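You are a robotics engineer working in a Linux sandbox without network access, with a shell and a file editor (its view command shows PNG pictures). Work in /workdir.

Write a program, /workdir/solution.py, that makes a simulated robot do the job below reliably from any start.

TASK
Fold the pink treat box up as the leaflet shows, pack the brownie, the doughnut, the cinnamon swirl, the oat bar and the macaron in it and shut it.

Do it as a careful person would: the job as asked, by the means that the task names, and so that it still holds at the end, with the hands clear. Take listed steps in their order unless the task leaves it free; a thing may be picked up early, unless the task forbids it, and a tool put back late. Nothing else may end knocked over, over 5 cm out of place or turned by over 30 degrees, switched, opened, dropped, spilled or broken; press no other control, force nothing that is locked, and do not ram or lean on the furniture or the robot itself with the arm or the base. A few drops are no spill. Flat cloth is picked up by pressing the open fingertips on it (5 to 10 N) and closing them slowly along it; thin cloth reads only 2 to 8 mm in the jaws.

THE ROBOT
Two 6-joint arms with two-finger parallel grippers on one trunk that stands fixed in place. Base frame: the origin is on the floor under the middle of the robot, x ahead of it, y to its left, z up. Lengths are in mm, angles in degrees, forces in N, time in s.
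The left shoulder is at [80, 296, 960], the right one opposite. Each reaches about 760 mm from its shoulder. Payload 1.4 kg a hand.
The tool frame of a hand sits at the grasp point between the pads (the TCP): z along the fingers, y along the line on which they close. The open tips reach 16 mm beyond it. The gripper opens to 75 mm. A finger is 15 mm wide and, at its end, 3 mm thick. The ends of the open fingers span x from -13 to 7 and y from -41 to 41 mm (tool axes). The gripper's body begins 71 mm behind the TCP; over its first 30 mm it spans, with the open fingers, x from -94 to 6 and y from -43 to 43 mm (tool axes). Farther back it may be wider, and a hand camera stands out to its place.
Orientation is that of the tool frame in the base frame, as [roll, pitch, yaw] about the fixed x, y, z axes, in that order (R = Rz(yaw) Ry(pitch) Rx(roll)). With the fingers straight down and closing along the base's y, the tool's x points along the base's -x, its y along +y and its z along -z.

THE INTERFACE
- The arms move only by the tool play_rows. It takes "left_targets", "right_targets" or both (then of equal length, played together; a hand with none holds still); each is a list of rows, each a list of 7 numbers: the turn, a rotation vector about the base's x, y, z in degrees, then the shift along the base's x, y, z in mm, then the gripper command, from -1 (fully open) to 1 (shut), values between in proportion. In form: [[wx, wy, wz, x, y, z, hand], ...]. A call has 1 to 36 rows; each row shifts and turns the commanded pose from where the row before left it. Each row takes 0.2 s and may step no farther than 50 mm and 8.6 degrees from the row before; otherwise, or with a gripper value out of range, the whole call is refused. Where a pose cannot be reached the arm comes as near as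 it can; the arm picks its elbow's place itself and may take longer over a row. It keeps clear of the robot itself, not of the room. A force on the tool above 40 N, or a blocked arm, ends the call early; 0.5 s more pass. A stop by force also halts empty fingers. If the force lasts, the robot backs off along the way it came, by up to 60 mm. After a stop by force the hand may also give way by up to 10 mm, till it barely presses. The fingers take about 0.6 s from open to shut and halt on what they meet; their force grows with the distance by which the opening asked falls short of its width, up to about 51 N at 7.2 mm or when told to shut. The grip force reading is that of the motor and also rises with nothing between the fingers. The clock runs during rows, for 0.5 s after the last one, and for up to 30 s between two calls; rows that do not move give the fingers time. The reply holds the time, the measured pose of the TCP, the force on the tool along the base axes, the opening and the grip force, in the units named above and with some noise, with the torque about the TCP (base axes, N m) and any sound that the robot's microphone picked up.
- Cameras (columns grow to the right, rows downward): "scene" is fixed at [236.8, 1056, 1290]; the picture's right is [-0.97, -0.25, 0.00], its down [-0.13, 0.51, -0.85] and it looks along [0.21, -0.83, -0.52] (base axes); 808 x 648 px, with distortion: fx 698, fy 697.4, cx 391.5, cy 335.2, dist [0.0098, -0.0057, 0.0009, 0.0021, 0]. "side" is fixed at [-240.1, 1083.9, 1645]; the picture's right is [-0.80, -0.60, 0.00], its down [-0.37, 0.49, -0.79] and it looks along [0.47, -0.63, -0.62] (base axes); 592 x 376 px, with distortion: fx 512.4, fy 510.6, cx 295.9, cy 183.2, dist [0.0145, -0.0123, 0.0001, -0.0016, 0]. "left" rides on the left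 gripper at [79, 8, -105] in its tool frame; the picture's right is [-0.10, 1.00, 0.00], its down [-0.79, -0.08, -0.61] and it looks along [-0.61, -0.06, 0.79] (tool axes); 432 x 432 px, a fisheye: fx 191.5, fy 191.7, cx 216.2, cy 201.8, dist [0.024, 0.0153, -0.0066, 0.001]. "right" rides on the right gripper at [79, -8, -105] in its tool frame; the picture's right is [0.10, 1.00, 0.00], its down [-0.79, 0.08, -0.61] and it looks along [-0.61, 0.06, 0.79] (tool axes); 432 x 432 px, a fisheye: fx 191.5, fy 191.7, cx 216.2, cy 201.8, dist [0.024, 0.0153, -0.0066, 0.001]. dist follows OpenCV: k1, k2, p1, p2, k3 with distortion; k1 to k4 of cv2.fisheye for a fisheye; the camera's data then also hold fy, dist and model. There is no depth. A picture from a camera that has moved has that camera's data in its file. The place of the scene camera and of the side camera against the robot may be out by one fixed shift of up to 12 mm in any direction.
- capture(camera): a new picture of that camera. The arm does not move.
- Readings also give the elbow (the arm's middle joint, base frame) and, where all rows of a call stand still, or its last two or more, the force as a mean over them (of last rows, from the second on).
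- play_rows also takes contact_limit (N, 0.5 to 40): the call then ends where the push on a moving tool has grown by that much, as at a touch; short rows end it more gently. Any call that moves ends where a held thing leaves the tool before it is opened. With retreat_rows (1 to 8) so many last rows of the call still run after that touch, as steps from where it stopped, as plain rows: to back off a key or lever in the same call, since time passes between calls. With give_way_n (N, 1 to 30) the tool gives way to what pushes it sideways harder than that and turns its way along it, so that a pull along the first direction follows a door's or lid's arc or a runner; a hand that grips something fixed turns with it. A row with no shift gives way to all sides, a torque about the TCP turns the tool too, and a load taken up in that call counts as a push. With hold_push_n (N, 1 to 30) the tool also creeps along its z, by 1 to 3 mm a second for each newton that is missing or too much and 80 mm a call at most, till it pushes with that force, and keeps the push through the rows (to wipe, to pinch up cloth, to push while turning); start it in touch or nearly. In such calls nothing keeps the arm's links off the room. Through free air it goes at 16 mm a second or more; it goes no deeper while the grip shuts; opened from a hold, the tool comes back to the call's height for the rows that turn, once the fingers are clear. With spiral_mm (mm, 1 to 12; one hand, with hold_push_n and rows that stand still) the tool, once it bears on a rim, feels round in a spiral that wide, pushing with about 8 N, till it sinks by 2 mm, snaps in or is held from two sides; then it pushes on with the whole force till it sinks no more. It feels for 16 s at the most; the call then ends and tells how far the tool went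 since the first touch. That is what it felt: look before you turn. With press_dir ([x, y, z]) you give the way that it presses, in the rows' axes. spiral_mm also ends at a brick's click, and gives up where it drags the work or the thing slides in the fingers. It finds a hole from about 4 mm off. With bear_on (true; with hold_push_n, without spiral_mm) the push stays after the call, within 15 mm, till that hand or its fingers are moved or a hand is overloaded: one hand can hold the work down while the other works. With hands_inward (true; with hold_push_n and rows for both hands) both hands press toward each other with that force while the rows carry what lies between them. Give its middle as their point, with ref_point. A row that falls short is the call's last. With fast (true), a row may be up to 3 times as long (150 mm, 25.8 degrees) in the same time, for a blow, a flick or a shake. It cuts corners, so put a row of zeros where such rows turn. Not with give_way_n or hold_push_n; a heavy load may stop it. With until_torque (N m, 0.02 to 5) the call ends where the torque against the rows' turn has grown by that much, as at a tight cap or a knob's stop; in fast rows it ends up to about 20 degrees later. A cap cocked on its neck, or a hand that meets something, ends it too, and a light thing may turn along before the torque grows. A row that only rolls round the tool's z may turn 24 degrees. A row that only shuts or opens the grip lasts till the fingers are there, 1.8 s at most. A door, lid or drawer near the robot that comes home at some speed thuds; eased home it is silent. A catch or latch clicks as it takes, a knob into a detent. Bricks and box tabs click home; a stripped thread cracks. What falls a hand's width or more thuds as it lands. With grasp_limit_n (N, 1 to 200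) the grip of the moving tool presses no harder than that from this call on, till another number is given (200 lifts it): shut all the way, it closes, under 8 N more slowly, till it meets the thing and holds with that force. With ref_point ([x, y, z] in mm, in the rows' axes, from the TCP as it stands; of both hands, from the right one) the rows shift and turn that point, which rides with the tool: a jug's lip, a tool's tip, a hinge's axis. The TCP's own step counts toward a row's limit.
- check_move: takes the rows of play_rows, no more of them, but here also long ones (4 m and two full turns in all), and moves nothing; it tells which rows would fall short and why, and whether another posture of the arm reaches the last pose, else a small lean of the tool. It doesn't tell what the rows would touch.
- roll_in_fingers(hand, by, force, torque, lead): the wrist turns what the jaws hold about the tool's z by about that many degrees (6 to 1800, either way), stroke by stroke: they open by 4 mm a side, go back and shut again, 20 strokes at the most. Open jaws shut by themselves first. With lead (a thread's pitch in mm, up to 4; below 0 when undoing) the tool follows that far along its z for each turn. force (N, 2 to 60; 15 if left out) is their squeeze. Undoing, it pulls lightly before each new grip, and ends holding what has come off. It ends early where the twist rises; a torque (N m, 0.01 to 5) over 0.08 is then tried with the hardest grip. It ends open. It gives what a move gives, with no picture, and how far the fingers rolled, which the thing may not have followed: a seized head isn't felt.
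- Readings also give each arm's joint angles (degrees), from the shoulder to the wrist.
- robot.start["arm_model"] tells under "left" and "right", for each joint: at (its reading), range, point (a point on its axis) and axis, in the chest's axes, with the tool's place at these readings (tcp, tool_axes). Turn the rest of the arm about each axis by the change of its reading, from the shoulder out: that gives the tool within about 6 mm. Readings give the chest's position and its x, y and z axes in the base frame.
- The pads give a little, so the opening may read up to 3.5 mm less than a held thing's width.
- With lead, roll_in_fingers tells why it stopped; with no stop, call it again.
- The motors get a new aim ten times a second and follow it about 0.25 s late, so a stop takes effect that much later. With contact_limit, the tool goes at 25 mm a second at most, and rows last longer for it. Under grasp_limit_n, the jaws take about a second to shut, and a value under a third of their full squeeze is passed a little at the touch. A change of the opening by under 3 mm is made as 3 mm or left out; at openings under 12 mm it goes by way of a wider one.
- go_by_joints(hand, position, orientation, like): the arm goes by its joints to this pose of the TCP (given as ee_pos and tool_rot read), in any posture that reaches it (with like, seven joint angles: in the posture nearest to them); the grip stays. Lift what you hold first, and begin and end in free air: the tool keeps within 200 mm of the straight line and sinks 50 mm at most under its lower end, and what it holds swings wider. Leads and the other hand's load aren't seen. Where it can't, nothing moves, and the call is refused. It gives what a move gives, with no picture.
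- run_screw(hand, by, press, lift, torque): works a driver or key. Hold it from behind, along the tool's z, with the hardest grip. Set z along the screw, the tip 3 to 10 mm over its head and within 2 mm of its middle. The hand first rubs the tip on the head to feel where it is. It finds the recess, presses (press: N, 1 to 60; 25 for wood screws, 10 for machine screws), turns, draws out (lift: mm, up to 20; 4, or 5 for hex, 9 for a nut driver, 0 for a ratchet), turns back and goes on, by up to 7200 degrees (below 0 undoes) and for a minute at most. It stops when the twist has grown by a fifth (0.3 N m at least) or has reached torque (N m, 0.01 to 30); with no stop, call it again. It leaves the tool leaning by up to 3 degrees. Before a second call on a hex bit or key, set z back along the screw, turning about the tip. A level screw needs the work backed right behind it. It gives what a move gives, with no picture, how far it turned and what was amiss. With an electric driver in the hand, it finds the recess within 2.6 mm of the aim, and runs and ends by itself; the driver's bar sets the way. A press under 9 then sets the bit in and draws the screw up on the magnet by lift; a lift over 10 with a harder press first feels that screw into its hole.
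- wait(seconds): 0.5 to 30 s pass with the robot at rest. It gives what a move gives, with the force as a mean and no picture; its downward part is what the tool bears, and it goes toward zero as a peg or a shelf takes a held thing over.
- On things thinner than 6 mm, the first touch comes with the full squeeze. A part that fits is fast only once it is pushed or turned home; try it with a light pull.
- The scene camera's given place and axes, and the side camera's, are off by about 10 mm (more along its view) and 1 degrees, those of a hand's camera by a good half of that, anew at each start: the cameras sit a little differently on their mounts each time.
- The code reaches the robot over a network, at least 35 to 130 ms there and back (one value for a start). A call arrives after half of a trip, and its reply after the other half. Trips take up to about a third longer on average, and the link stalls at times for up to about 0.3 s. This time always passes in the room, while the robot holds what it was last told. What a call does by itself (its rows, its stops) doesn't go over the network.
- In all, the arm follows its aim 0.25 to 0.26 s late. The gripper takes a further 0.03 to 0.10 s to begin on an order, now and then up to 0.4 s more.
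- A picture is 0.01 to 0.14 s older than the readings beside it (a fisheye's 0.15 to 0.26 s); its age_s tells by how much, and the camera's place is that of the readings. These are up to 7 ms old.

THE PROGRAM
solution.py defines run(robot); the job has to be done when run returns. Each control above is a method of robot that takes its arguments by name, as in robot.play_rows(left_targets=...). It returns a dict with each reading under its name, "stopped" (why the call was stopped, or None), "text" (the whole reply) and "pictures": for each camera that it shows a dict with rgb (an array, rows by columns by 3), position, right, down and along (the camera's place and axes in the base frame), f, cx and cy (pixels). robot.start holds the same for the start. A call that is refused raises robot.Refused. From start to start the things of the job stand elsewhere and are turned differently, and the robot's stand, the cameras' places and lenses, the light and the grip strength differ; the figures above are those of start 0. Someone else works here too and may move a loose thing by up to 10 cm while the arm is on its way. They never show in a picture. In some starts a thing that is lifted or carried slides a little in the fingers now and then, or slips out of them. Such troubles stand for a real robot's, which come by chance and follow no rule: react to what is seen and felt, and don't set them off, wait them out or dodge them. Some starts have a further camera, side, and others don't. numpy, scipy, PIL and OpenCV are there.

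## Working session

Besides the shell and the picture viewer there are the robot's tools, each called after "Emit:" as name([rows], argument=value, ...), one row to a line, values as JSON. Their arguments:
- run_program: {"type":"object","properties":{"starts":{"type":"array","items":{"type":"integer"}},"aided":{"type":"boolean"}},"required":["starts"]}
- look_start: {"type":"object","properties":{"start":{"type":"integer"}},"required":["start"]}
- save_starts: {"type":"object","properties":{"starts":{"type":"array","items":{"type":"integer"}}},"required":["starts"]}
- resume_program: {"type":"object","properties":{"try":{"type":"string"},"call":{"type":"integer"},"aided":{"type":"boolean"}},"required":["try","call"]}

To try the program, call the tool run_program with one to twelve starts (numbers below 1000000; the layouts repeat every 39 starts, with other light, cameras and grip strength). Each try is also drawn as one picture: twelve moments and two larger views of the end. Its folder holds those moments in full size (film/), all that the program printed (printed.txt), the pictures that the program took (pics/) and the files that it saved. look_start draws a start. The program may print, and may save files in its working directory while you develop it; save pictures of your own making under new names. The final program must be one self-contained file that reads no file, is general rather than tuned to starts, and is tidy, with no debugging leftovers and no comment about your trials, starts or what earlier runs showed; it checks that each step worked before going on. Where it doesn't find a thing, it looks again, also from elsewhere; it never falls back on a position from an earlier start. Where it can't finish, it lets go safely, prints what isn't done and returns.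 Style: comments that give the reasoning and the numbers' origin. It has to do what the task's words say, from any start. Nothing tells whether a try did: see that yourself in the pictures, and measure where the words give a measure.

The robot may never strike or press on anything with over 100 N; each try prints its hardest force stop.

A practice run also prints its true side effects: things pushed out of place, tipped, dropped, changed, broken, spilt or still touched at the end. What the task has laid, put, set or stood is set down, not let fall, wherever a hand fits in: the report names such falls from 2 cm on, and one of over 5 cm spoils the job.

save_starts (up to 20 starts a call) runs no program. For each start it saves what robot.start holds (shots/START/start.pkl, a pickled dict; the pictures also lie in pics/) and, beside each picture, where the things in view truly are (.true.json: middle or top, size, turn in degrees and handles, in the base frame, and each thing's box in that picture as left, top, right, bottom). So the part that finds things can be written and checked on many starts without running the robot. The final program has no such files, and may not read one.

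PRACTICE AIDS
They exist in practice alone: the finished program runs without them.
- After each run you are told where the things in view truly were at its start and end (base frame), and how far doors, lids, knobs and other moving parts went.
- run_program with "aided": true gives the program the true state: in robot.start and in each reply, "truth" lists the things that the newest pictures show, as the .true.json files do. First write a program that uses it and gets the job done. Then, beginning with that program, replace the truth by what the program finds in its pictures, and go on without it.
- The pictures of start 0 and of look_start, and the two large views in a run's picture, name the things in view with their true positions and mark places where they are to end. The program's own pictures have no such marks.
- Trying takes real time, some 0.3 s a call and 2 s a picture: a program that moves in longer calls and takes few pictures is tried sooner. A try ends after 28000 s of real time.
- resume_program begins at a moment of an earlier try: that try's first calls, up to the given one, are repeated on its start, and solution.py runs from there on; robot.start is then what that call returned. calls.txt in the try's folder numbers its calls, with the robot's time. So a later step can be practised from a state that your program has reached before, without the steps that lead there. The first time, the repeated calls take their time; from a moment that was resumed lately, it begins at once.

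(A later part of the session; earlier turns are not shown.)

```bash
cd /workdir && ls -R runs/003_start1 && cat runs/003_start1/calls.txt | cut -c1-200 && cut -c1-700 runs/003_start1/printed.txt | grep -v '^right_\|^chest' | head -60
```

```text
runs/003_start1:
calls.txt
film
film.png
pics
printed.txt
solution.py

runs/003_start1/film:
00_0s.png
01_0s.png
02_6s.png
03_6s.png
04_6s.png
05_6s.png
06_6s.png
07_6s.png
08_6s.png
09_6s.png
10_6s.png
11_6s.png

runs/003_start1/pics:
000_left.json
000_left.png
000_right.json
000_right.png
000_scene.json
000_scene.png
000_side.json
000_side.png
002_left.json
002_left.png
004_left.json
004_left.png
008_scene.json
008_scene.png
1 2.2 s play_rows
2 2.3 s capture
3 4.5 s play_rows
4 4.6 s capture
5 4.7 s check_move
6 6.3 s wait
7 6.4 s capture
/workdir/runs/003_start1 ['.link', 'solution.py', 'printed.txt', 'pics']
['Refused', 'start']
dict_keys(['stopped', 'text', 'time', 'left_ee_pos', 'left_tool_rot', 'left_ft_force', 'left_ft_torque', 'left_finger_gap', 'left_gripper_force', 'left_joint angles', 'left_elbow', 'right_ee_pos', 'right_tool_rot', 'right_ft_force', 'right_ft_torque', 'right_finger_gap', 'right_gripper_force', 'right_joint angles', 'right_elbow', 'chest position', 'chest axes', 'truth', 'pictures', 'arm_model'])
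[{'name': 'pink treat box', 'centre': [395.0, 230.0, 741.0], 'size': [193.0, 158.0, 3.0], 'yaw': -2.0, 'tilt': 0, 'foot_top_z': [740.0, 743.0]}, {'name': 'brownie', 'centre': [275.0, -77.0, 766.0], 'size': [50.0, 50.0, 28.0], 'yaw': -86.0, 'tilt': 0, 'foot_top_z': [752.0, 780.0]}, {'name': 'pink treat box inside', 'top': [395.0, 232.0, 743.0], 'size': [166.0, 121.0], 'yaw': -2.0}, {'name': 'doughnut', 'centre': [359.0, -76.0, 763.0], 'size': [52.0, 52.0, 23.0], 'yaw': -90.0, 'tilt': 3, 'foot_top_z': [750.0, 776.0]}, {'name': 'cinnamon swirl', 'centre': [445.0, -76.0, 763.0], 'size': [54.0, 54.0, 22.0], 'yaw': -50.0, 'tilt': 0, 'foot_top_z': [752.0, 774.0]}, {'name': 'oat bar', 'centre': [299
1.2993650436401367 dict_keys(['stopped', 'text', 'time', 'left_ee_pos', 'left_tool_rot', 'left_ft_force', 'left_ft_torque', 'left_finger_gap', 'left_gripper_force', 'left_joint angles', 'left_elbow', 'left hand out of reach, approached as far as the arm can', 'right_ee_pos', 'right_tool_rot', 'right_ft_force', 'right_ft_torque', 'right_finger_gap', 'right_gripper_force', 'right_joint angles', 'right_elbow', "left joints allow a turn about the tool's z of", 'chest position', 'chest axes', 'truth', 'pictures']) [] time: 2.2
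left_ee_pos: [512.3, 168.9, 875.6]
left_tool_rot: [180.0, 0.8, 180.0]
left_ft_force: [-3.4, 0.8, -0.3]
left_ft_torque: [0.01, -0.03, -0.01]
left_finger_gap: 75.0
left_gripper_force: 0.0
left_joint angles: [14.9, 67.5, 0.0, 23.6, 88.2, 90.2, 14.9]
left_elbow: [315.1, 232.1, 1061.0]
left hand out of reach, approached as far as the arm can: row 8 (row 8: joint 4 at its end (1 is at the shoulder); short by 8.0 mm and 0.0 degrees)
left joints allow a turn about the tool's z of: [130.0, -100.0]
[{'name': 'pink treat box', 'centre': [395.0, 230.0, 741.0], 'size': [193.0, 158.0, 3.0], 'yaw': -2.0, 'tilt': 0, 'foot_top_z': [740.0, 743.0]}, {'name': 'brownie', 'centre': [275.0, -77.0, 766.0], 'size': [50.0, 50.0, 28.0], 'yaw': -86.0, 'tilt': 0, 'foot_top_z': [752.0, 780.0]}, {'name': 'pink treat box inside', 'top': [395.0, 232.0, 743.0], 'size': [166.0, 121.0], 'yaw': -2.0}, {'name': 'doughnut', 'centre': [359.0, -76.0, 763.0], 'size': [52.0, 52.0, 23.0], 'yaw': -90.0, 'tilt': 3, 'foot_top_z': [750.0, 776.0]}, {'name': 'cinnamon swirl', 'centre': [445.0, -76.0, 763.0], 'size': [54.0, 54.0, 22.0], 'yaw': -50.0, 'tilt': 0, 'foot_top_z': [752.0, 774.0]}, {'name': 'oat bar', 'centre': [299
0.5272352695465088 dict_keys(['stopped', 'text', 'taken', 'truth', 'pictures']) ['left'] taken
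['pink treat box', 'brownie', 'pink treat box inside', 'doughnut', 'cinnamon swirl', 'oat bar', 'macaron', 'pink treat box right front ear', 'pink treat box right side', 'pink treat box front wall', 'box leaflet', 'pink treat box wall top', 'pink treat box inner wall', 'pink treat box right back ear', 'pink treat box back wall', 'pink treat box left front ear']
[{'name': 'pink treat box', 'centre': [395.0, 230.0, 741.0], 'size': [193.0, 158.0, 3.0], 'yaw': -2.0, 'tilt': 0, 'foot_top_z': [740.0, 743.0]}, {'name': 'brownie', 'centre': [275.0, -77.0, 766.0], 'size': [50.0, 50.0, 28.0], 'yaw': -86.0, 'tilt': 0, 'foot_top_z': [752.0, 780.0]}, {'name': 'pink treat box inside', 'top': [395.0, 232.0, 743.0], 'size': [166.0, 121.0], 'yaw': -2.0}, {'name': 'doughnut', 'centre': [359.0, -76.0, 763.0], 'size': [52.0, 52.0, 23.0], 'yaw': -90.0, 'tilt': 3, 'foot_top_z': [750.0, 776.0]}, {'name': 'cinnamon swirl', 'centre': [445.0, -76.0, 763.0], 'size': [54.0, 54.0, 22.0], 'yaw': -50.0, 'tilt': 0, 'foot_top_z': [752.0, 774.0]}, {'name': 'oat bar', 'centre': [299
{'stopped': None, 'text': 'left hand would fall short: row 2 (row 2: joint 4 at its end (1 is at the shoulder); short by 1.0 mm and 57.0 degrees; no clear posture reaches the last pose from here)', 'left hand would fall short': 'row 2 (row 2: joint 4 at its end (1 is at the shoulder); short by 1.0 mm and 57.0 degrees; no clear posture reaches the last pose from here)', 'truth': [{'name': 'pink treat box', 'centre': [395.0, 230.0, 741.0], 'size': [193.0, 158.0, 3.0], 'yaw': -2.0, 'tilt': 0, 'foot_top_z': [740.0, 743.0]}, {'name': 'brownie', 'centre': [275.0, -77.0, 766.0], 'size': [50.0, 50.0, 28.0], 'yaw': -86.0, 'tilt': 0, 'foot_top_z': [752.0, 780.0]}, {'name': 'pink treat box inside', 'to
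time: 6.3
left_ee_pos: [511.7, 369.8, 876.3]
left_tool_rot: [179.5, 0.8, -179.8]
left_ft_force: [-3.3, 0.0, -0.5]
left_mean force: [-3.85, -0.43, -0.37]
left_ft_torque: [0.05, 0.0, 0.04]
left_finger_gap: 0.0
left_gripper_force: 44.4
left_joint angles: [-7.9, 58.6, 0.0, 40.6, 79.8, 90.4, -7.7]
left_elbow: [303.0, 334.2, 1098.0]
```

View /workdir/runs/003_start1/film.png

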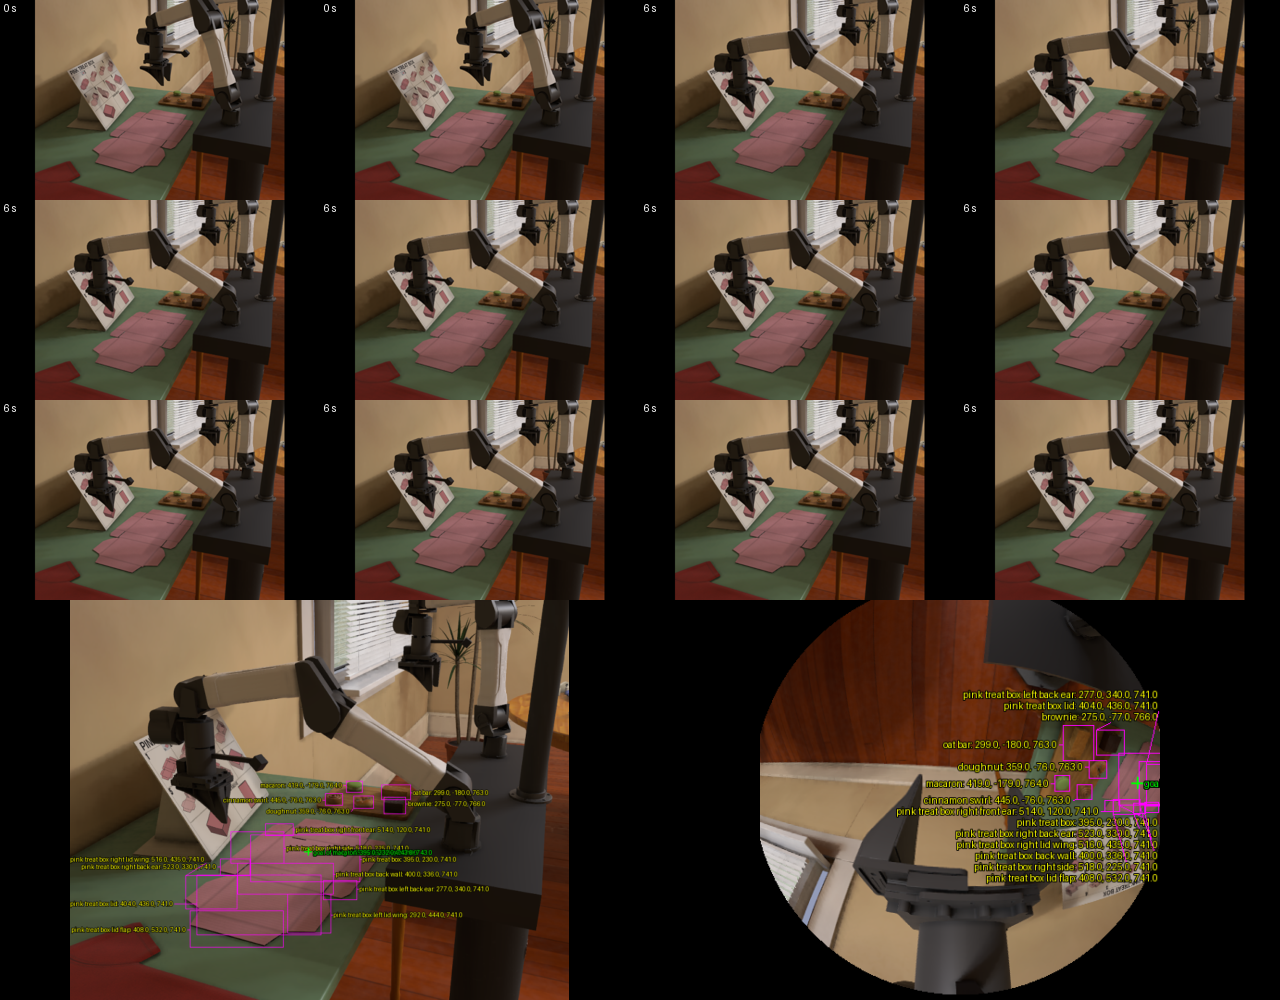

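```bash
cd /workdir && cat > tools/mont.py <<'E'
import sys
from PIL import Image, ImageDraw
# usage: mont.py out cols cellw file[:l,t,r,b] ...
out,cols,w=sys.argv[1],int(sys.argv[2]),int(sys.argv[3])
ims=[]
for f in sys.argv[4:]:
    p=f.split(':'); im=Image.open(p[0]).convert('RGB')
    if len(p)>1: im=im.crop(tuple(map(int,p[1].split(','))))
    im=im.resize((w,int(im.height*w/im.width)),Image.LANCZOS)
    ImageDraw.Draw(im).text((3,3),p[0].split('/')[-1],fill=(255,255,0))
    ims.append(im)
rows=[ims[i:i+cols] for i in range(0,len(ims),cols)]
H=sum(max(i.height for i in r) for r in rows)
M=Image.new('RGB',(cols*w,H)); y=0
for r in rows:
    for k,i in enumerate(r): M.paste(i,(k*w,y))
    y+=max(i.height for i in r)
M.save(out)
E
python3 tools/mont.py out/a.png 2 864 runs/003_start1/pics/002_left.png runs/003_start1/pics/004_left.png shots/8/pics/000_scene.png:100,0,700,440 shots/6/pics/000_scene.png:100,0,600,360
```

```text
(no output)
```

View /workdir/out/a.png

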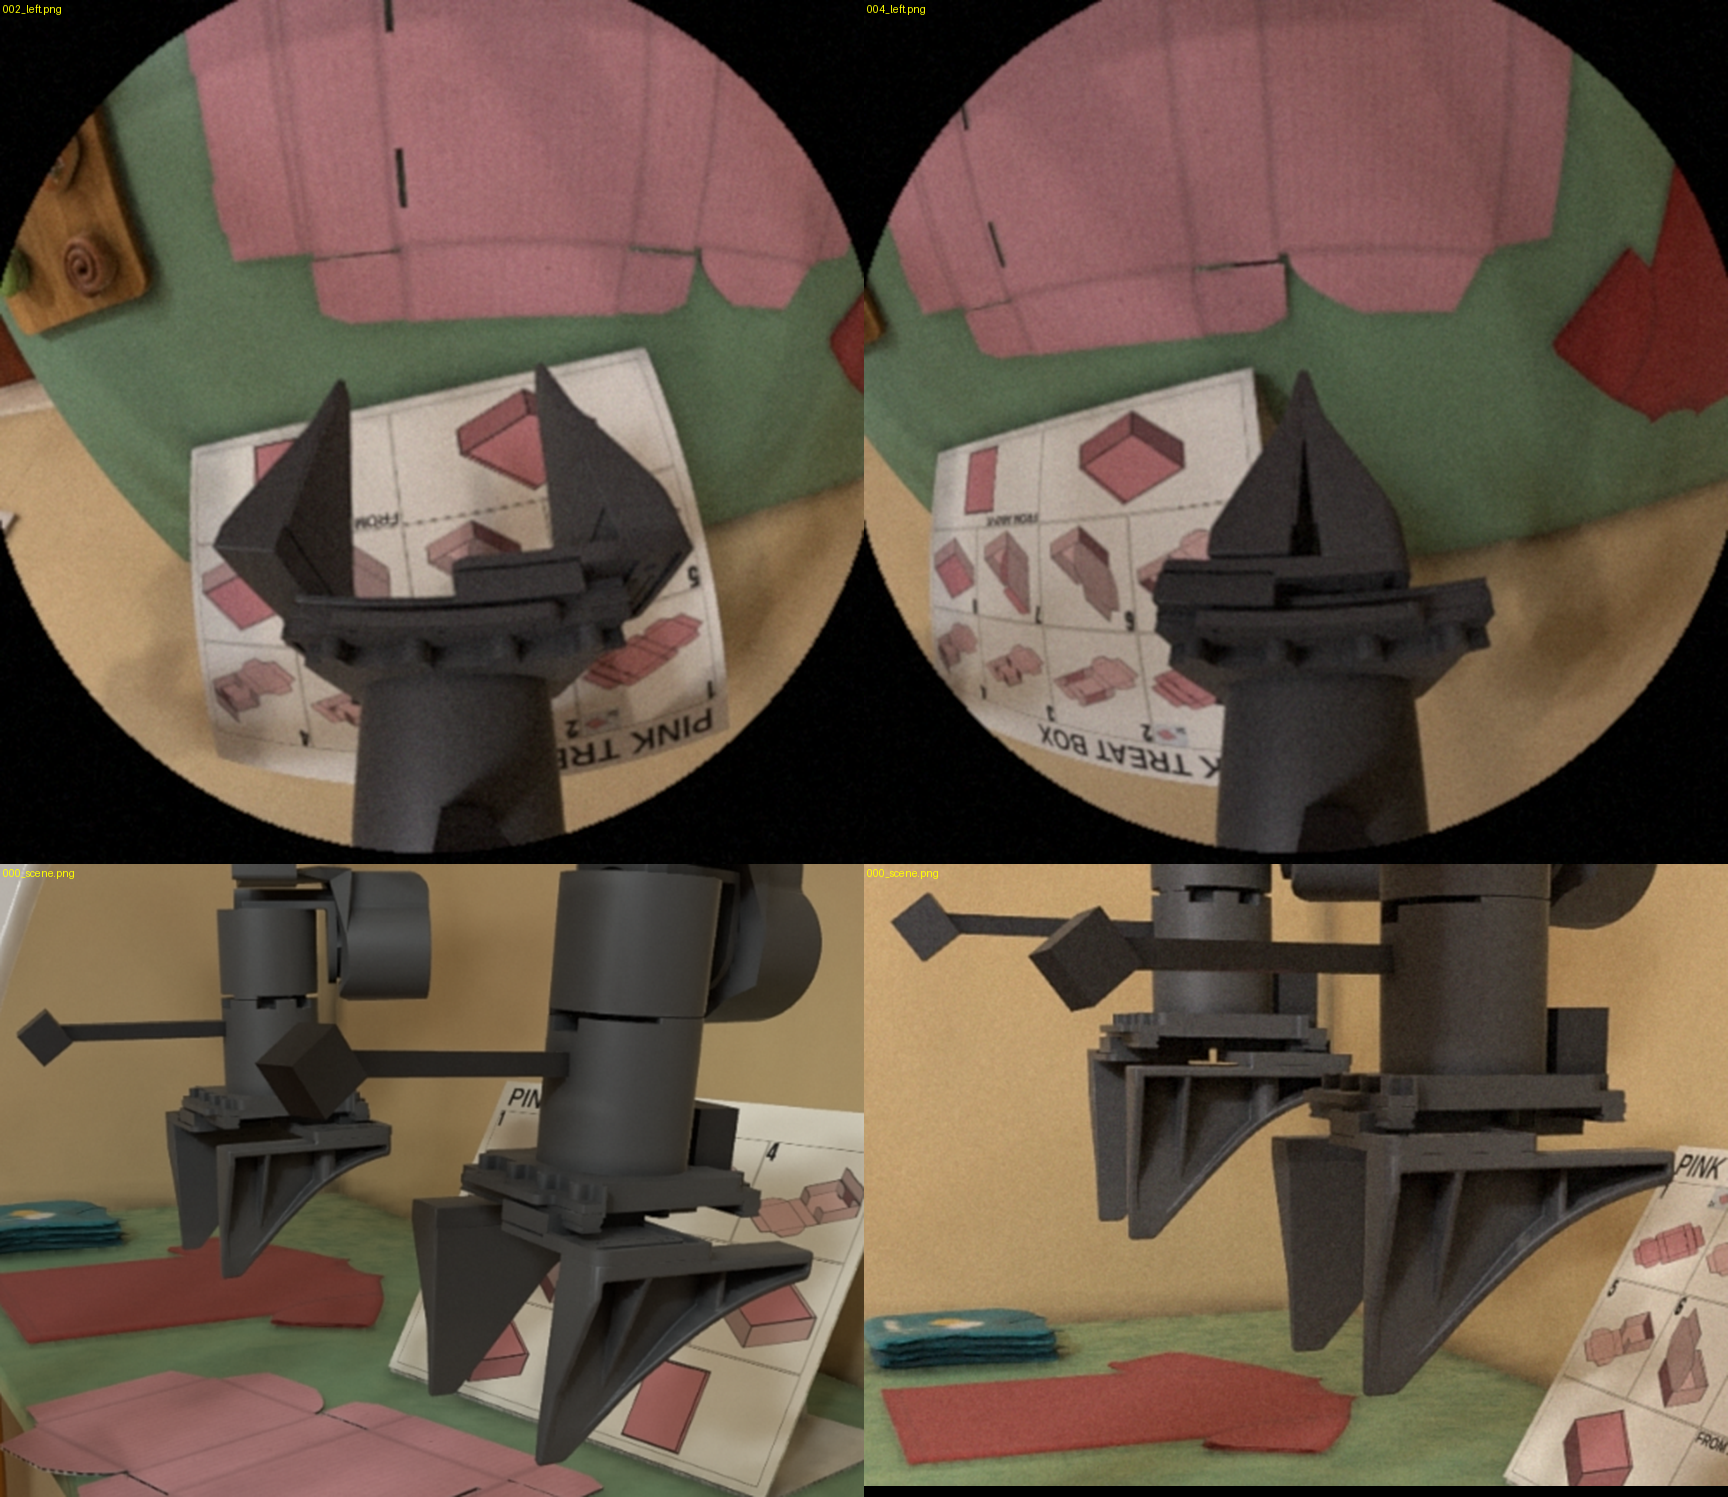

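```bash
cd /workdir && mkdir -p dev
python3 - <<'E'
import pickle,numpy as np
np.set_printoptions(precision=2,suppress=True)
for s in [0,1,5,9]:
  st=pickle.load(open(f'/workdir/shots/{s}/start.pkl','rb'))
  for h in ['left','right']:
    m=st['arm_model'][h]; P=np.array(m['point']);A=np.array(m['axis']);T=np.array(m['tool_axes']);q=m['at']
    W=P[5]+A[5]*((P[6]-P[5])@A[5])
    rad=np.array([A[1][1],-A[1][0],0])
    e=lambda v:np.degrees(np.arctan2(v[2],v@rad))
    print(h,q,'L',np.linalg.norm(P[3]-P[1]).round(1),np.linalg.norm(P[4]-P[3]).round(1),np.linalg.norm(W-P[4]).round(1),'tcp-W',T@(np.array(m['tcp'])-W),'az',np.degrees(np.arctan2(rad[1],rad[0])).round(2),'e1+q',(e(P[3]-P[1])+q[1]).round(2),'e2',(e(P[4]-P[3])+q[1]+q[3]).round(2),'e3',(e(W-P[4])+q[1]+q[3]+q[4]).round(2),'lat',((W-P[0])@A[1]).round(2), st[h+'_ee_pos'])
  for c,p in st['pictures'].items(): print('  ',c,p['rgb'].shape,p['f'],p['fy'],p['cx'],p['cy'],list(p['dist']))
E
```

```text
left [12.33, 8.18, 0.0, 92.26, 79.46, 89.55, 12.02] L 264.0 252.2 74.0 tcp-W [ 43.92  -0.03 166.34] az -12.33 e1+q 90.0 e2 103.76 e3 89.98 lat 0.04 [318.3, 232.9, 995.6]
right [-22.0, 6.04, 0.0, 104.96, 69.12, 90.47, -21.71] L 264.0 252.2 73.9 tcp-W [ 44.02  -0.01 166.31] az -22.0 e1+q 90.01 e2 103.76 e3 90.02 lat 0.01 [291.3, -412.7, 950.7]
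   scene (648, 808, 3) 698.0 697.4 391.5 335.2 [np.float64(0.0098), np.float64(-0.0057), np.float64(0.0009), np.float64(0.0021), np.float64(0.0)]
   right (432, 432, 3) 191.5 191.7 216.2 201.8 [np.float64(0.024), np.float64(0.0153), np.float64(-0.0066), np.float64(0.001)]
   left (432, 432, 3) 191.5 191.7 216.2 201.8 [np.float64(0.024), np.float64(0.0153), np.float64(-0.0066), np.float64(0.001)]
   side (376, 592, 3) 512.4 510.6 295.9 183.2 [np.float64(0.0145), np.float64(-0.0123), np.float64(0.0001), np.float64(-0.0016), np.float64(0.0)]
left [21.04, 20.67, 0.0, 86.4, 72.62, 90.17, 20.75] L 264.0 252.3 74.0 tcp-W [ 44.     0.07 166.23] az -21.04 e1+q 90.01 e2 103.75 e3 90.01 lat -0.04 [358.1, 169.2, 951.8]
right [-31.4, 4.88, 0.0, 90.8, 84.09, 90.23, -31.16] L 264.0 252.2 74.1 tcp-W [ 44.06   0.02 166.3 ] az -31.41 e1+q 89.99 e2 103.77 e3 90.03 lat 0.02 [265.7, -453.1, 1018.3]
   scene (648, 808, 3) 891.6 890.9 391.5 335.2 [np.float64(0.0098), np.float64(-0.0057), np.float64(0.0009), np.float64(0.0021), np.float64(0.0)]
   right (432, 432, 3) 191.5 191.7 216.2 201.8 [np.float64(0.024), np.float64(0.0153), np.float64(-0.0066), np.float64(0.001)]
   left (432, 432, 3) 191.5 191.7 216.2 201.8 [np.float64(0.024), np.float64(0.0153), np.float64(-0.0066), np.float64(0.001)]
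   side (376, 592, 3) 512.4 510.6 295.9 183.2 [np.float64(0.0145), np.float64(-0.0123), np.float64(0.0001), np.float64(-0.0016), np.float64(0.0)]
left [29.62, 13.25, 0.0, 88.26, 78.36, 90.3, 29.38] L 264.0 252.2 74.0 tcp-W [ 44.02  -0.1  166.22] az -29.62 e1+q 90.0 e2 103.74 e3 89.97 lat 0.04 [306.0, 136.3, 986.5]
right [20.6, 19.99, 0.0, 87.36, 72.37, 89.66, 20.3] L 264.0 252.3 74.0 tcp-W [ 44.02   0.04 166.3 ] az 20.6 e1+q 90.0 e2 103.76 e3 89.96 lat 0.02 [355.6, -171.6, 951.9]
   scene (648, 808, 3) 891.6 890.9 391.5 335.2 [np.float64(0.0098), np.float64(-0.0057), np.float64(0.0009), np.float64(0.0021), np.float64(0.0)]
   right (432, 432, 3) 191.5 191.7 216.2 201.8 [np.float64(0.024), np.float64(0.0153), np.float64(-0.0066), np.float64(0.001)]
   left (432, 432, 3) 191.5 191.7 216.2 201.8 [np.float64(0.024), np.float64(0.0153), np.float64(-0.0066), np.float64(0.001)]
   side (376, 592, 3) 356.7 355.5 295.9 183.2 [np.float64(0.0145), np.float64(-0.0123), np.float64(0.0001), np.float64(-0.0016), np.float64(0.0)]
left [30.76, 15.29, 0.0, 88.9, 75.79, 89.7, 30.5] L 264.0 252.2 74.0 tcp-W [ 43.95   0.07 166.3 ] az -30.76 e1+q 90.01 e2 103.76 e3 90.01 lat -0.03 [309.4, 124.6, 972.6]
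right [-34.63, 24.7, 0.0, 80.85, 74.1, 90.47, -34.37] L 264.0 252.2 74.0 tcp-W [ 44.06   0.03 166.24] az -34.63 e1+q 89.99 e2 103.78 e3 90.04 lat -0.01 [330.9, -519.3, 951.7]
   scene (648, 808, 3) 891.6 890.9 391.5 335.2 [np.float64(0.0098), np.float64(-0.0057), np.float64(0.0009), np.float64(0.0021), np.float64(0.0)]
   right (432, 432, 3) 191.5 191.7 216.2 201.8 [np.float64(0.024), np.float64(0.0153), np.float64(-0.0066), np.float64(0.001)]
   left (432, 432, 3) 191.5 191.7 216.2 201.8 [np.float64(0.024), np.float64(0.0153), np.float64(-0.0066), np.float64(0.001)]
   side (376, 592, 3) 385.4 384.1 295.9 183.2 [np.float64(0.0145), np.float64(-0.0123), np.float64(0.0001), np.float64(-0.0016), np.float64(0.0)]
```

```bash
cd /workdir && cat > dev/kin.py <<'E'
import numpy as np
from scipy.spatial.transform import Rotation as Rot
np.set_printoptions(precision=1, suppress=True, linewidth=200)
V = lambda *a: np.array(a, float)
EX, EY, EZ = np.eye(3)
MOUNT = {'left': V(60, 300, 960), 'right': V(60, -300, 960)}
LO = V(-148, -88, 2, -88, -88, -118); HI = V(148, 118, 175, 88, 88, 118)
def unit(v): return v / np.linalg.norm(v)
def turn(axis, deg): return Rot.from_rotvec(unit(np.asarray(axis, float)) * np.radians(deg)).as_matrix()
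def pose(R=np.eye(3), p=(0, 0, 0)):
    T = np.eye(4); T[:3, :3] = R; T[:3, 3] = p; return T
def inv(T): return pose(T[:3, :3].T, -T[:3, :3].T @ T[:3, 3])
def app(T, p): return np.asarray(p, float) @ T[:3, :3].T + T[:3, 3]
def rotvec(R): return np.degrees(Rot.from_matrix(R).as_rotvec())
def ik(hand, T):
    x, z = T[:3, 0], T[:3, 2]
    w = T[:3, 3] - 166.3 * z - 44 * x - MOUNT[hand]
    az = np.arctan2(w[1], w[0])
    r = V(np.cos(az), np.sin(az), 0); n = V(-r[1], r[0], 0)
    side = np.arcsin(np.clip(z @ n, -1, 1))
    e3 = np.arctan2(z @ r, -z[2]) - np.pi / 2
    u, v = w @ r - 20 - 74 * np.cos(e3), w[2] - 74 * np.sin(e3)
    d = np.hypot(u, v)
    c = (d * d - 264 ** 2 - 252.2 ** 2) / (2 * 264 * 252.2)
    bend = np.arccos(np.clip(c, -1, 1))
    e1 = np.arctan2(v, u) + np.arctan2(252.2 * np.sin(bend), 264 + 252.2 * np.cos(bend))
    x0 = np.sin(e3) * r - np.cos(e3) * EZ
    roll = np.arctan2(np.cross(x0, x) @ z, x0 @ x)
    q2 = 90 - np.degrees(e1); q3 = np.degrees(bend) + 13.76
    q = V(np.degrees(az), q2, q3, 90 - np.degrees(e3) - q2 - q3, np.degrees(side), np.degrees(roll))
    margin = min((q - LO).min(), (HI - q).min(), (516.2 - d) / 2)
    return q, margin
def fk(hand, q):
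    az = np.radians(q[0]); r = V(np.cos(az), np.sin(az), 0); n = V(-r[1], r[0], 0)
    dirn = lambda e: np.cos(np.radians(e)) * r + np.sin(np.radians(e)) * EZ
    s = MOUNT[hand] + 20 * r
    el = s + 264 * dirn(90 - q[1]); j4 = el + 252.2 * dirn(103.76 - q[1] - q[2])
    e3 = 90 - q[1] - q[2] - q[3]; w = j4 + 74 * dirn(e3)
    z = np.cos(np.radians(q[4])) * dirn(e3) + np.sin(np.radians(q[4])) * n
    x = turn(z, q[5]) @ dirn(e3 - 90)
    return pose(np.c_[x, np.cross(z, x), z], w + 166.3 * z + 44 * x), [s, el, j4, w]
def canon(hand, j):
    j = np.array(j); s = -1 if hand == 'left' else 1
    return V(s * j[0], j[1], j[3], j[4], s * (90 - j[5]), s * j[6])
DOWN = np.diag([-1., 1, -1])
def ori(yaw=0, lean=0, toward=0):
    """fingers down, turned by yaw, then the fingers' direction leaned toward the azimuth `toward`"""
    t = np.radians(toward)
    return turn(V(np.sin(t), -np.cos(t), 0), lean) @ turn(EZ, yaw) @ DOWN
E
cat > dev/bot.py <<'E'
from kin import *
import pickle, time
LOG = open('log.txt', 'w')
def log(*a): print(*a, file=LOG, flush=True)
SHORT = {'front wall':'FW','wall top':'WT','inner wall':'IW','left front ear':'LFE','right front ear':'RFE','left back ear':'LBE','right back ear':'RBE','left side':'LS','right side':'RS','back wall':'BW','lid':'LID','lid flap':'FL','left lid wing':'LW','right lid wing':'RW'}
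class Bot:
    def __init__(s, robot):
        s.robot = robot; s.truth = {}; s.pics = []; s.take(robot.start)
        s.cmd = {h: s.meas(h) for h in MOUNT}
        s.grip = {h: 1 - 2 * min(75, s.r[h + '_finger_gap']) / 75 for h in MOUNT}
    def take(s, r):
        if 'left_ee_pos' in r: s.r = r
        s.fresh = {t['name']: t for t in r.get('truth') or []}
        s.truth.update(s.fresh)
        return r
    def meas(s, h): return pose(Rot.from_euler('xyz', s.r[h + '_tool_rot'], degrees=True).as_matrix(), s.r[h + '_ee_pos'])
    def box(s):
        b = s.truth['pink treat box']; return pose(turn(EZ, b['yaw']), V(b['centre'][0], b['centre'][1], 740))
    def state(s):
        b = s.fresh.get('pink treat box')
        o = f"box {b['centre']} {b['yaw']} t{b['tilt']} " if b else ''
        return o + ' '.join(f"{v}={s.fresh['pink treat box '+k]['now']:.0f}" for k, v in SHORT.items() if 'pink treat box ' + k in s.fresh and abs(s.fresh['pink treat box '+k]['now'])>.4)
    def rep(s, tag, hands='lr'):
        o = f"{s.r['time']:.1f} {tag}: "
        for h in MOUNT:
            if h[0] in hands:
                m = s.meas(h)
                o += f"{h[0]} p{m[:3,3]} e{m[:3,3]-s.cmd[h][:3,3]} r{rotvec(m[:3,:3]@s.cmd[h][:3,:3].T)} F{np.array(s.r[h+'_ft_force'])} g{s.r[h+'_finger_gap']} | "
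        log(o + s.state(), s.r['stopped'] or '', *[f'{k}:{v}' for k, v in s.r.items() if 'reach' in k or 'sound' in k or 'heard' in k])
    def cap(s, cam, tag=''):
        r = s.take(s.robot.capture(camera=cam)); p = dict(r['pictures'][cam])
        p.update(cam=cam, tag=tag, truth=dict(s.truth), fresh=list(s.fresh), meas={h: s.meas(h) for h in MOUNT}, cmd=dict(s.cmd), r={k: v for k, v in s.r.items() if k not in ('pictures', 'truth')})
        s.pics.append(p); return p
    def save(s): pickle.dump(s.pics, open('pics.pkl', 'wb'))
    def path(s, way, step=25, dstep=7, **kw):
        """way: list of dicts hand -> pose or (pose, grip)"""
        hands = sorted({h for w in way for h in w}); rows = {h: [] for h in hands}
        for w in way:
            d = {}
            for h in hands:
                t = w.get(h, s.cmd[h])
                if isinstance(t, tuple): t, s.grip[h] = t
                d[h] = np.r_[rotvec(t[:3, :3] @ s.cmd[h][:3, :3].T), t[:3, 3] - s.cmd[h][:3, 3]]; s.cmd[h] = t
            n = max(1, *[int(np.ceil(max(np.linalg.norm(x[:3]) / dstep, np.linalg.norm(x[3:]) / step))) for x in d.values()])
            for h in hands: rows[h] += [list(map(float, np.r_[d[h] / n, s.grip[h]]))] * n
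        for i in range(0, len(rows[hands[0]]), 36):
            r = s.take(s.robot.play_rows(**{h + '_targets': rows[h][i:i + 36] for h in hands}, **kw))
            if r['stopped']:
                log('STOP', r['stopped'])
                for h in hands: s.cmd[h] = s.meas(h)
                break
        return r
    def go(s, h, T, grip=None, **kw): return s.path([{h: T if grip is None else (T, grip)}], **kw)
    def shift(s, h, d, grip=None, **kw): return s.go(h, pose(p=d) @ s.cmd[h], grip, **kw)
E
cat > solution.py <<'E'
import sys; sys.path.insert(0,'/workdir/dev')
from bot import *
def run(robot):
    b=Bot(robot); B=b.box()
    b.rep('start')
    for h in MOUNT: log(h, ik(h,b.meas(h)), canon(h,b.r[h+'_joint angles']))
    b.go('left', pose(ori(60),(300,520,1000))); b.rep('park')
    b.cap('scene'); b.cap('side')
    for i in range(3): b.shift('left',(0,0,0)); b.rep('still','l')
    for i in range(4): b.shift('left',(1,0,0)); b.rep('1mm','l')
    for i in range(2):
        b.shift('left',(0,0,-30)); b.rep('dn','l'); b.shift('left',(0,0,30)); b.rep('up','l')
    for h,poses in (('left',[((40,150,200),0,0,0),((40,60,180),-30,0,0),((40,-60,150),-60,15,-40),((60,220,140),0,0,0),((-40,220,100),0,0,0),((-40,0,100),0,0,0),((-100,0,60),0,20,0),((0,0,60),-90,0,0),((0,0,60),60,0,0),((0,0,60),-30,30,-30),((100,0,60),-120,40,-30),((100,0,60),60,40,-30),((0,0,60),0,30,-90),((0,0,60),0,20,90)]),
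                    ('right',[((0,-60,160),45,10,45),((0,0,60),45,30,45),((0,-100,60),0,10,45),((0,-100,60),90,20,90),((0,0,60),0,50,90),((0,0,60),135,40,45)])):
        for k,(p,yaw,lean,tw) in enumerate(poses):
            T=B@pose(ori(yaw,lean,tw),p)
            q,m=ik(h,T)
            if m<0: log('skip',k,q,m); continue
            b.go(h,T,grip=1 if k%2 else -1); b.rep(f'pose{k} {q} {m:.0f}',h[0])
            b.cap(h); b.cap('scene')
        b.shift(h,(0,0,80))
        b.go(h,pose(ori(60),(300,520,1000)) if h=='left' else pose(ori(0),(300,-300,1000)))
    b.save()
E
```

```text
(no output)
```

Emit:
run_program(starts=[21], aided=true)

```text
start 21: the program ran to its end; ended at 89 s after 75 calls; force stops 0; side effects: none; picture: runs/004_start21/film.png
truly, at the start (base frame, mm): pink treat box middle [437.0, 117.0, 741.0], turned 7.0 degrees; brownie middle [404.0, -128.0, 766.0], turned -83.0 degrees; pink treat box inside top [437.0, 119.0, 743.0], turned 7.0 degrees; doughnut middle [489.0, -124.0, 763.0], turned -87.0 degrees; cinnamon swirl middle [574.0, -121.0, 763.0], turned -47.0 degrees; oat bar middle [432.0, -230.0, 763.0], turned 0.0 degrees; macaron middle [552.0, -225.0, 764.0], turned -87.0 degrees; pink treat box left side middle [315.0, 102.0, 741.0], turned to 0.0 degrees (shut 90.0, open 0.0); pink treat box left front ear middle [328.0, -2.0, 741.0], turned to -0.0 degrees (shut 90.0, open 0.0); pink treat box left back ear middle [303.0, 206.0, 741.0], turned to 0.0 degrees (shut 90.0, open 0.0); pink treat box front wall middle [450.0, 12.0, 741.0], turned to -0.0 degrees (shut 90.0, open 0.0); pink treat box wall top middle [454.0, -18.0, 741.0], turned to -0.0 degrees (shut 90.0, open 0.0); pink treat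 box back wall middle [425.0, 222.0, 741.0], turned to -0.0 degrees (shut 90.0, open 0.0); pink treat box inner wall middle [457.0, -47.0, 741.0], turned to -0.0 degrees (shut 90.0, open 0.0); serving board middle [490.0, -180.0, 746.0], turned -87.0 degrees; pink treat box left lid wing middle [301.0, 311.0, 741.0], turned to 0.0 degrees (shut 90.0, open 0.0)
truly, at the end (base frame, mm): pink treat box middle [437.0, 117.0, 741.0], turned 7.0 degrees; brownie middle [404.0, -128.0, 766.0], turned -83.0 degrees; pink treat box inside top [437.0, 119.0, 743.0], turned 7.0 degrees; doughnut middle [489.0, -124.0, 763.0], turned -87.0 degrees; cinnamon swirl middle [574.0, -121.0, 763.0], turned -47.0 degrees; oat bar middle [432.0, -230.0, 763.0], turned 0.0 degrees; macaron middle [552.0, -225.0, 764.0], turned -87.0 degrees; pink treat box lid flap middle [401.0, 417.0, 741.0], turned to 0.0 degrees (shut 90.0, open 0.0); pink treat box left lid wing middle [301.0, 311.0, 741.0], turned to 0.0 degrees (shut 90.0, open 0.0); pink treat box lid middle [412.0, 322.0, 741.0], turned to 0.0 degrees (shut 90.0, open 0.0); serving board middle [490.0, -180.0, 746.0], turned -87.0 degrees; pink treat box right lid wing middle [524.0, 338.0, 741.0], turned to 0.0 degrees (shut 90.0, open 0.0); pink treat box inner wall middle [457.0, -47.0, 741.0], turned to -0.0 degrees (shut 90.0, open 0.0); pink treat box left front ear middle [328.0, -2.0, 741.0], turned to -0.0 degrees (shut 90.0, open 0.0); pink treat box left back ear middle [303.0, 206.0, 741.0], turned to 0.0 degrees (shut 90.0, open 0.0); pink treat box back wall middle [425.0, 222.0, 741.0], turned to -0.0 degrees (shut 90.0, open 0.0)
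truly, parts that move: pink treat box left side turns from 90 (shut) to 0 (open) degrees: 0 at the start, 0 to 0 on the way, 0 at the end; pink treat box left front ear turns from 90 (shut) to 0 (open) degrees: -0 at the start, -0 to -0 on the way, -0 at the end; pink treat box left back ear turns from 90 (shut) to 0 (open) degrees: 0 at the start, 0 to 0 on the way, 0 at the end; pink treat box front wall turns from 90 (shut) to 0 (open) degrees: -0 at the start, -0 to -0 on the way, -0 at the end; pink treat box wall top turns from 90 (shut) to 0 (open) degrees: -0 at the start, -0 to -0 on the way, -0 at the end; pink treat box back wall turns from 90 (shut) to 0 (open) degrees: -0 at the start, -0 to -0 on the way, -0 at the end; pink treat box inner wall turns from 90 (shut) to 0 (open) degrees: -0 at the start, -0 to -0 on the way, -0 at the end; pink treat box left lid wing turns from 90 (shut) to 0 (open) degrees: 0 at the start, 0 to 0 on the way, 0 at the end
```

```bash
cd /workdir && ls runs/004_start21 && sed 's/box \[.*t0//' runs/004_start21/log.txt; python3 tools/mont.py out/a.png 5 400 $(ls runs/004_start21/pics/*_left.png runs/004_start21/pics/*_right.png | grep -v 000_)
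```

```text
calls.txt
film
film.png
log.txt
pics
pics.pkl
printed.txt
solution.py
0.0 start: l p[325.1  80.6 951.7] e[0. 0. 0.] r[0. 0. 0.] F[-0.7  0.   0.3] g74.9 | r p[ 325.  -225.7 1007.3] e[0. 0. 0.] r[0. 0. 0.] F[ 0.4 -0.7 -0.2] g74.9 |   
left (array([-35.5,  23.8,  82.1,  73.9,   0.3, -35.3]), np.float64(14.08605796344132)) [-35.5  23.8  82.1  74.    0.3 -35.3]
right (array([13.7, 10.2, 87.2, 82.4, -0.2, 13.4]), np.float64(5.558201697343719)) [13.7 10.1 87.4 82.4 -0.2 13.4]
4.2 park: l p[ 299.4  519.5 1001.1] e[-0.6 -0.5  1.1] r[ 0.   0.2 -0. ] F[-2.4 -2.  -1.6] g74.9 | r p[ 324.9 -225.7 1007.3] e[-0.1  0.   0. ] r[0. 0. 0.] F[-0.2  0.4 -0.5] g74.9 |   
5.4 still: l p[ 299.5  519.7 1001.3] e[-0.5 -0.3  1.3] r[0.1 0.2 0.1] F[-0.7  0.1 -0.4] g74.9 |   
6.2 still: l p[ 299.5  519.7 1001.3] e[-0.5 -0.3  1.3] r[0.1 0.2 0.1] F[0.5 0.5 0.5] g74.9 |   
7.1 still: l p[ 299.5  519.7 1001.3] e[-0.5 -0.3  1.3] r[0.1 0.2 0.1] F[0.2 0.4 0.1] g74.9 |   
7.9 1mm: l p[ 300.4  519.9 1001.6] e[-0.6 -0.1  1.6] r[0.2 0.1 0. ] F[-1.1 -2.6  0.1] g74.9 |   
8.7 1mm: l p[ 301.   519.9 1000.9] e[-1.  -0.1  0.9] r[ 0.1  0.2 -0.1] F[-2.6 -1.4 -1.1] g74.9 |   
9.5 1mm: l p[ 302.2  519.3 1000.7] e[-0.8 -0.7  0.7] r[ 0.   0.2 -0.2] F[-2.8 -2.1 -0.1] g74.9 |   
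10.3 1mm: l p[ 303.7  520.  1000.8] e[-0.3  0.   0.8] r[ 0.2  0.1 -0.2] F[-1.9 -1.4 -0.6] g74.9 |   
11.3 dn: l p[302.3 518.9 971.3] e[-1.7 -1.1  1.3] r[-0.1  0.4 -0.3] F[1.4 1.8 0.7] g74.9 |   
12.3 up: l p[ 303.8  519.4 1001.7] e[-0.2 -0.6  1.7] r[ 0.1  0.2 -0.2] F[-2.4 -1.7 -1.6] g74.9 |   
13.3 dn: l p[303.7 519.4 971.3] e[-0.3 -0.6  1.3] r[-0.1  0.4 -0.2] F[2.4 2.1 0.1] g74.9 |   
14.3 up: l p[ 303.5  520.1 1001.3] e[-0.5  0.1  1.3] r[ 0.2  0.1 -0.1] F[-2.8 -1.5 -1.1] g74.9 |   
17.4 pose0 [ -3.1  40.5  58.9  80.7   0.  -10.1] 7: l p[458.  269.6 940.9] e[-0.4 -1.2  0.9] r[-0.1 -0.4  0.1] F[-2.9  0.2 -1.1] g74.9 |   
19.2 pose1 [-16.8  49.   48.6  82.4   0.    6.2] 6: l p[469.3 179.7 920.2] e[-0.1 -1.7  0.2] r[-0.1 -0.3  0.2] F[-4.4  1.8 -1.1] g0.0 |   
21.0 pose2 [-31.   46.4  59.5  59.1  -0.5  21.9] 20: l p[484.5  61.9 890.2] e[ 0.5 -0.4  0.2] r[-0.  0.  0.] F[ 2.9 -1.4  0.9] g74.9 |   
24.3 pose3 [ 6.  44.6 65.5 69.9  0.  -1. ] 18: l p[471.1 341.8 881.5] e[ 1.4 -0.9  1.5] r[ 0.  -0.2 -0.4] F[-3.9  0.1 -0.9] g0.0 |   
26.2 pose4 [  5.8  25.4 106.3  48.3   0.   -1.2] 40: l p[370.1 330.7 839.7] e[-0.4  0.2 -0.3] r[ 0.1  0.2 -0.7] F[ 2.3 -0.6  0.2] g74.9 |   
28.8 pose5 [-25.6  38.7  84.9  56.4   0.  -32.6] 32: l p[397.9 110.1 839.9] e[ 0.6 -2.  -0.1] r[-0.5 -0.1 -0.6] F[-3.4  1.5  0.2] g0.0 |   
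30.5 pose6 [-36.9  21.5 122.5  21.4  13.7 -42.1] 53: l p[336.3 104.8 798.7] e[-1.4 -0.  -1.3] r[ 0.2  0.4 -0.5] F[ 1.8 -1.1 -1.1] g74.5 |   
34.2 pose7 [-30.7  47.   80.1  52.9   0.   52.3] 35: l p[436.7 117.1 801.8] e[-0.3  0.1  1.8] r[-0.1 -0.5  0. ] F[-2.5  1.6  0.4] g0.0 |   
39.4 pose8 [-19.9  41.7  89.6  48.7   0.  -86.9] 31: l p[434.9 117.5 799.7] e[-2.1  0.5 -0.3] r[ 0.3  0.3 -0.8] F[ 2.5 -0.9  0.4] g74.9 |   
43.0 pose9 [-26.2  28.1 115.8   6.1   1.6  -2.8] 59: l p[436.7 118.4 799.9] e[-0.3  1.4 -0.1] r[0.2 0.2 0.4] F[ 2.4 -1.2 -1.4] g0.0 |   
46.5 pose10 [-25.2  37.4 113.8 -11.1   1.4  88.3] 30: l p[535.  129.7 801.5] e[-1.3  0.5  1.5] r[0.1 0.1 0.2] F[ 0.5 -0.8  0.7] g74.9 |   
52.5 pose11 [-12.6  38.3 111.8  -9.7  -6.6 -82. ] 36: l p[534.1 128.7 798.5] e[-2.2 -0.5 -1.5] r[ 0.6  0.2 -0.3] F[ 2.7 -0.5 -1.5] g0.0 |   
55.2 pose12 [-13.   42.1  95.2  31.5 -28.  -22.8] 57: l p[438.  115.9 802.4] e[ 1.  -1.1  2.4] r[ 0.2 -0.6  0. ] F[-0.1  1.1  0. ] g74.9 |   
57.6 pose13 [-28.7  63.2  52.   76.7  16.1 -37.4] 11: l p[436.8 115.4 801.3] e[-0.2 -1.6  1.3] r[-0.4  0.1 -0.3] F[-3.8  2.9 -0.1] g0.0 |   
skip 0 [43.2 70.  13.8 86.4  1.5 -8.7] -11.360659503509453
67.7 pose1 [47.5 56.4 64.9 28.8  2.2 -3.9] 25: r p[437.6 116.4 801.5] e[ 0.6 -0.6  1.5] r[-0.   0.1 -0.6] F[ 0.5  1.5 -0.1] g0.0 |   
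70.2 pose2 [35.9 61.2 52.8 56.4  2.8 29.1] 15: r p[450.2  18.6 799.9] e[ 1.   0.9 -0.1] r[-0.1 -0.5  0. ] F[-4.1 -3.5  0.2] g74.9 |   
73.7 pose3 [ 37.7  55.4  63.5  50.6  17.1 -57.7] 24: r p[449.7  17.3 797.5] e[ 0.5 -0.4 -2.5] r[-0.2  0.1 -0.5] F[ 3.2  1.6 -1.1] g0.0 |   
77.4 pose4 [34.2 65.2 61.6 24.6 43.  38.6] 22: r p[435.8 116.3 796.5] e[-1.2 -0.7 -3.5] r[-0.7  0.1  0.3] F[ 0.4  0.5 -0.4] g74.9 |   
82.6 pose5 [ 52.5  46.1  96.7  -2.8  -0.3 -89.6] 28: r p[435.8 117.6 797. ] e[-1.2  0.6 -3. ] r[-0.1  0.7 -0.4] F[ 1.6  1.7 -1.6] g0.0 |   
```

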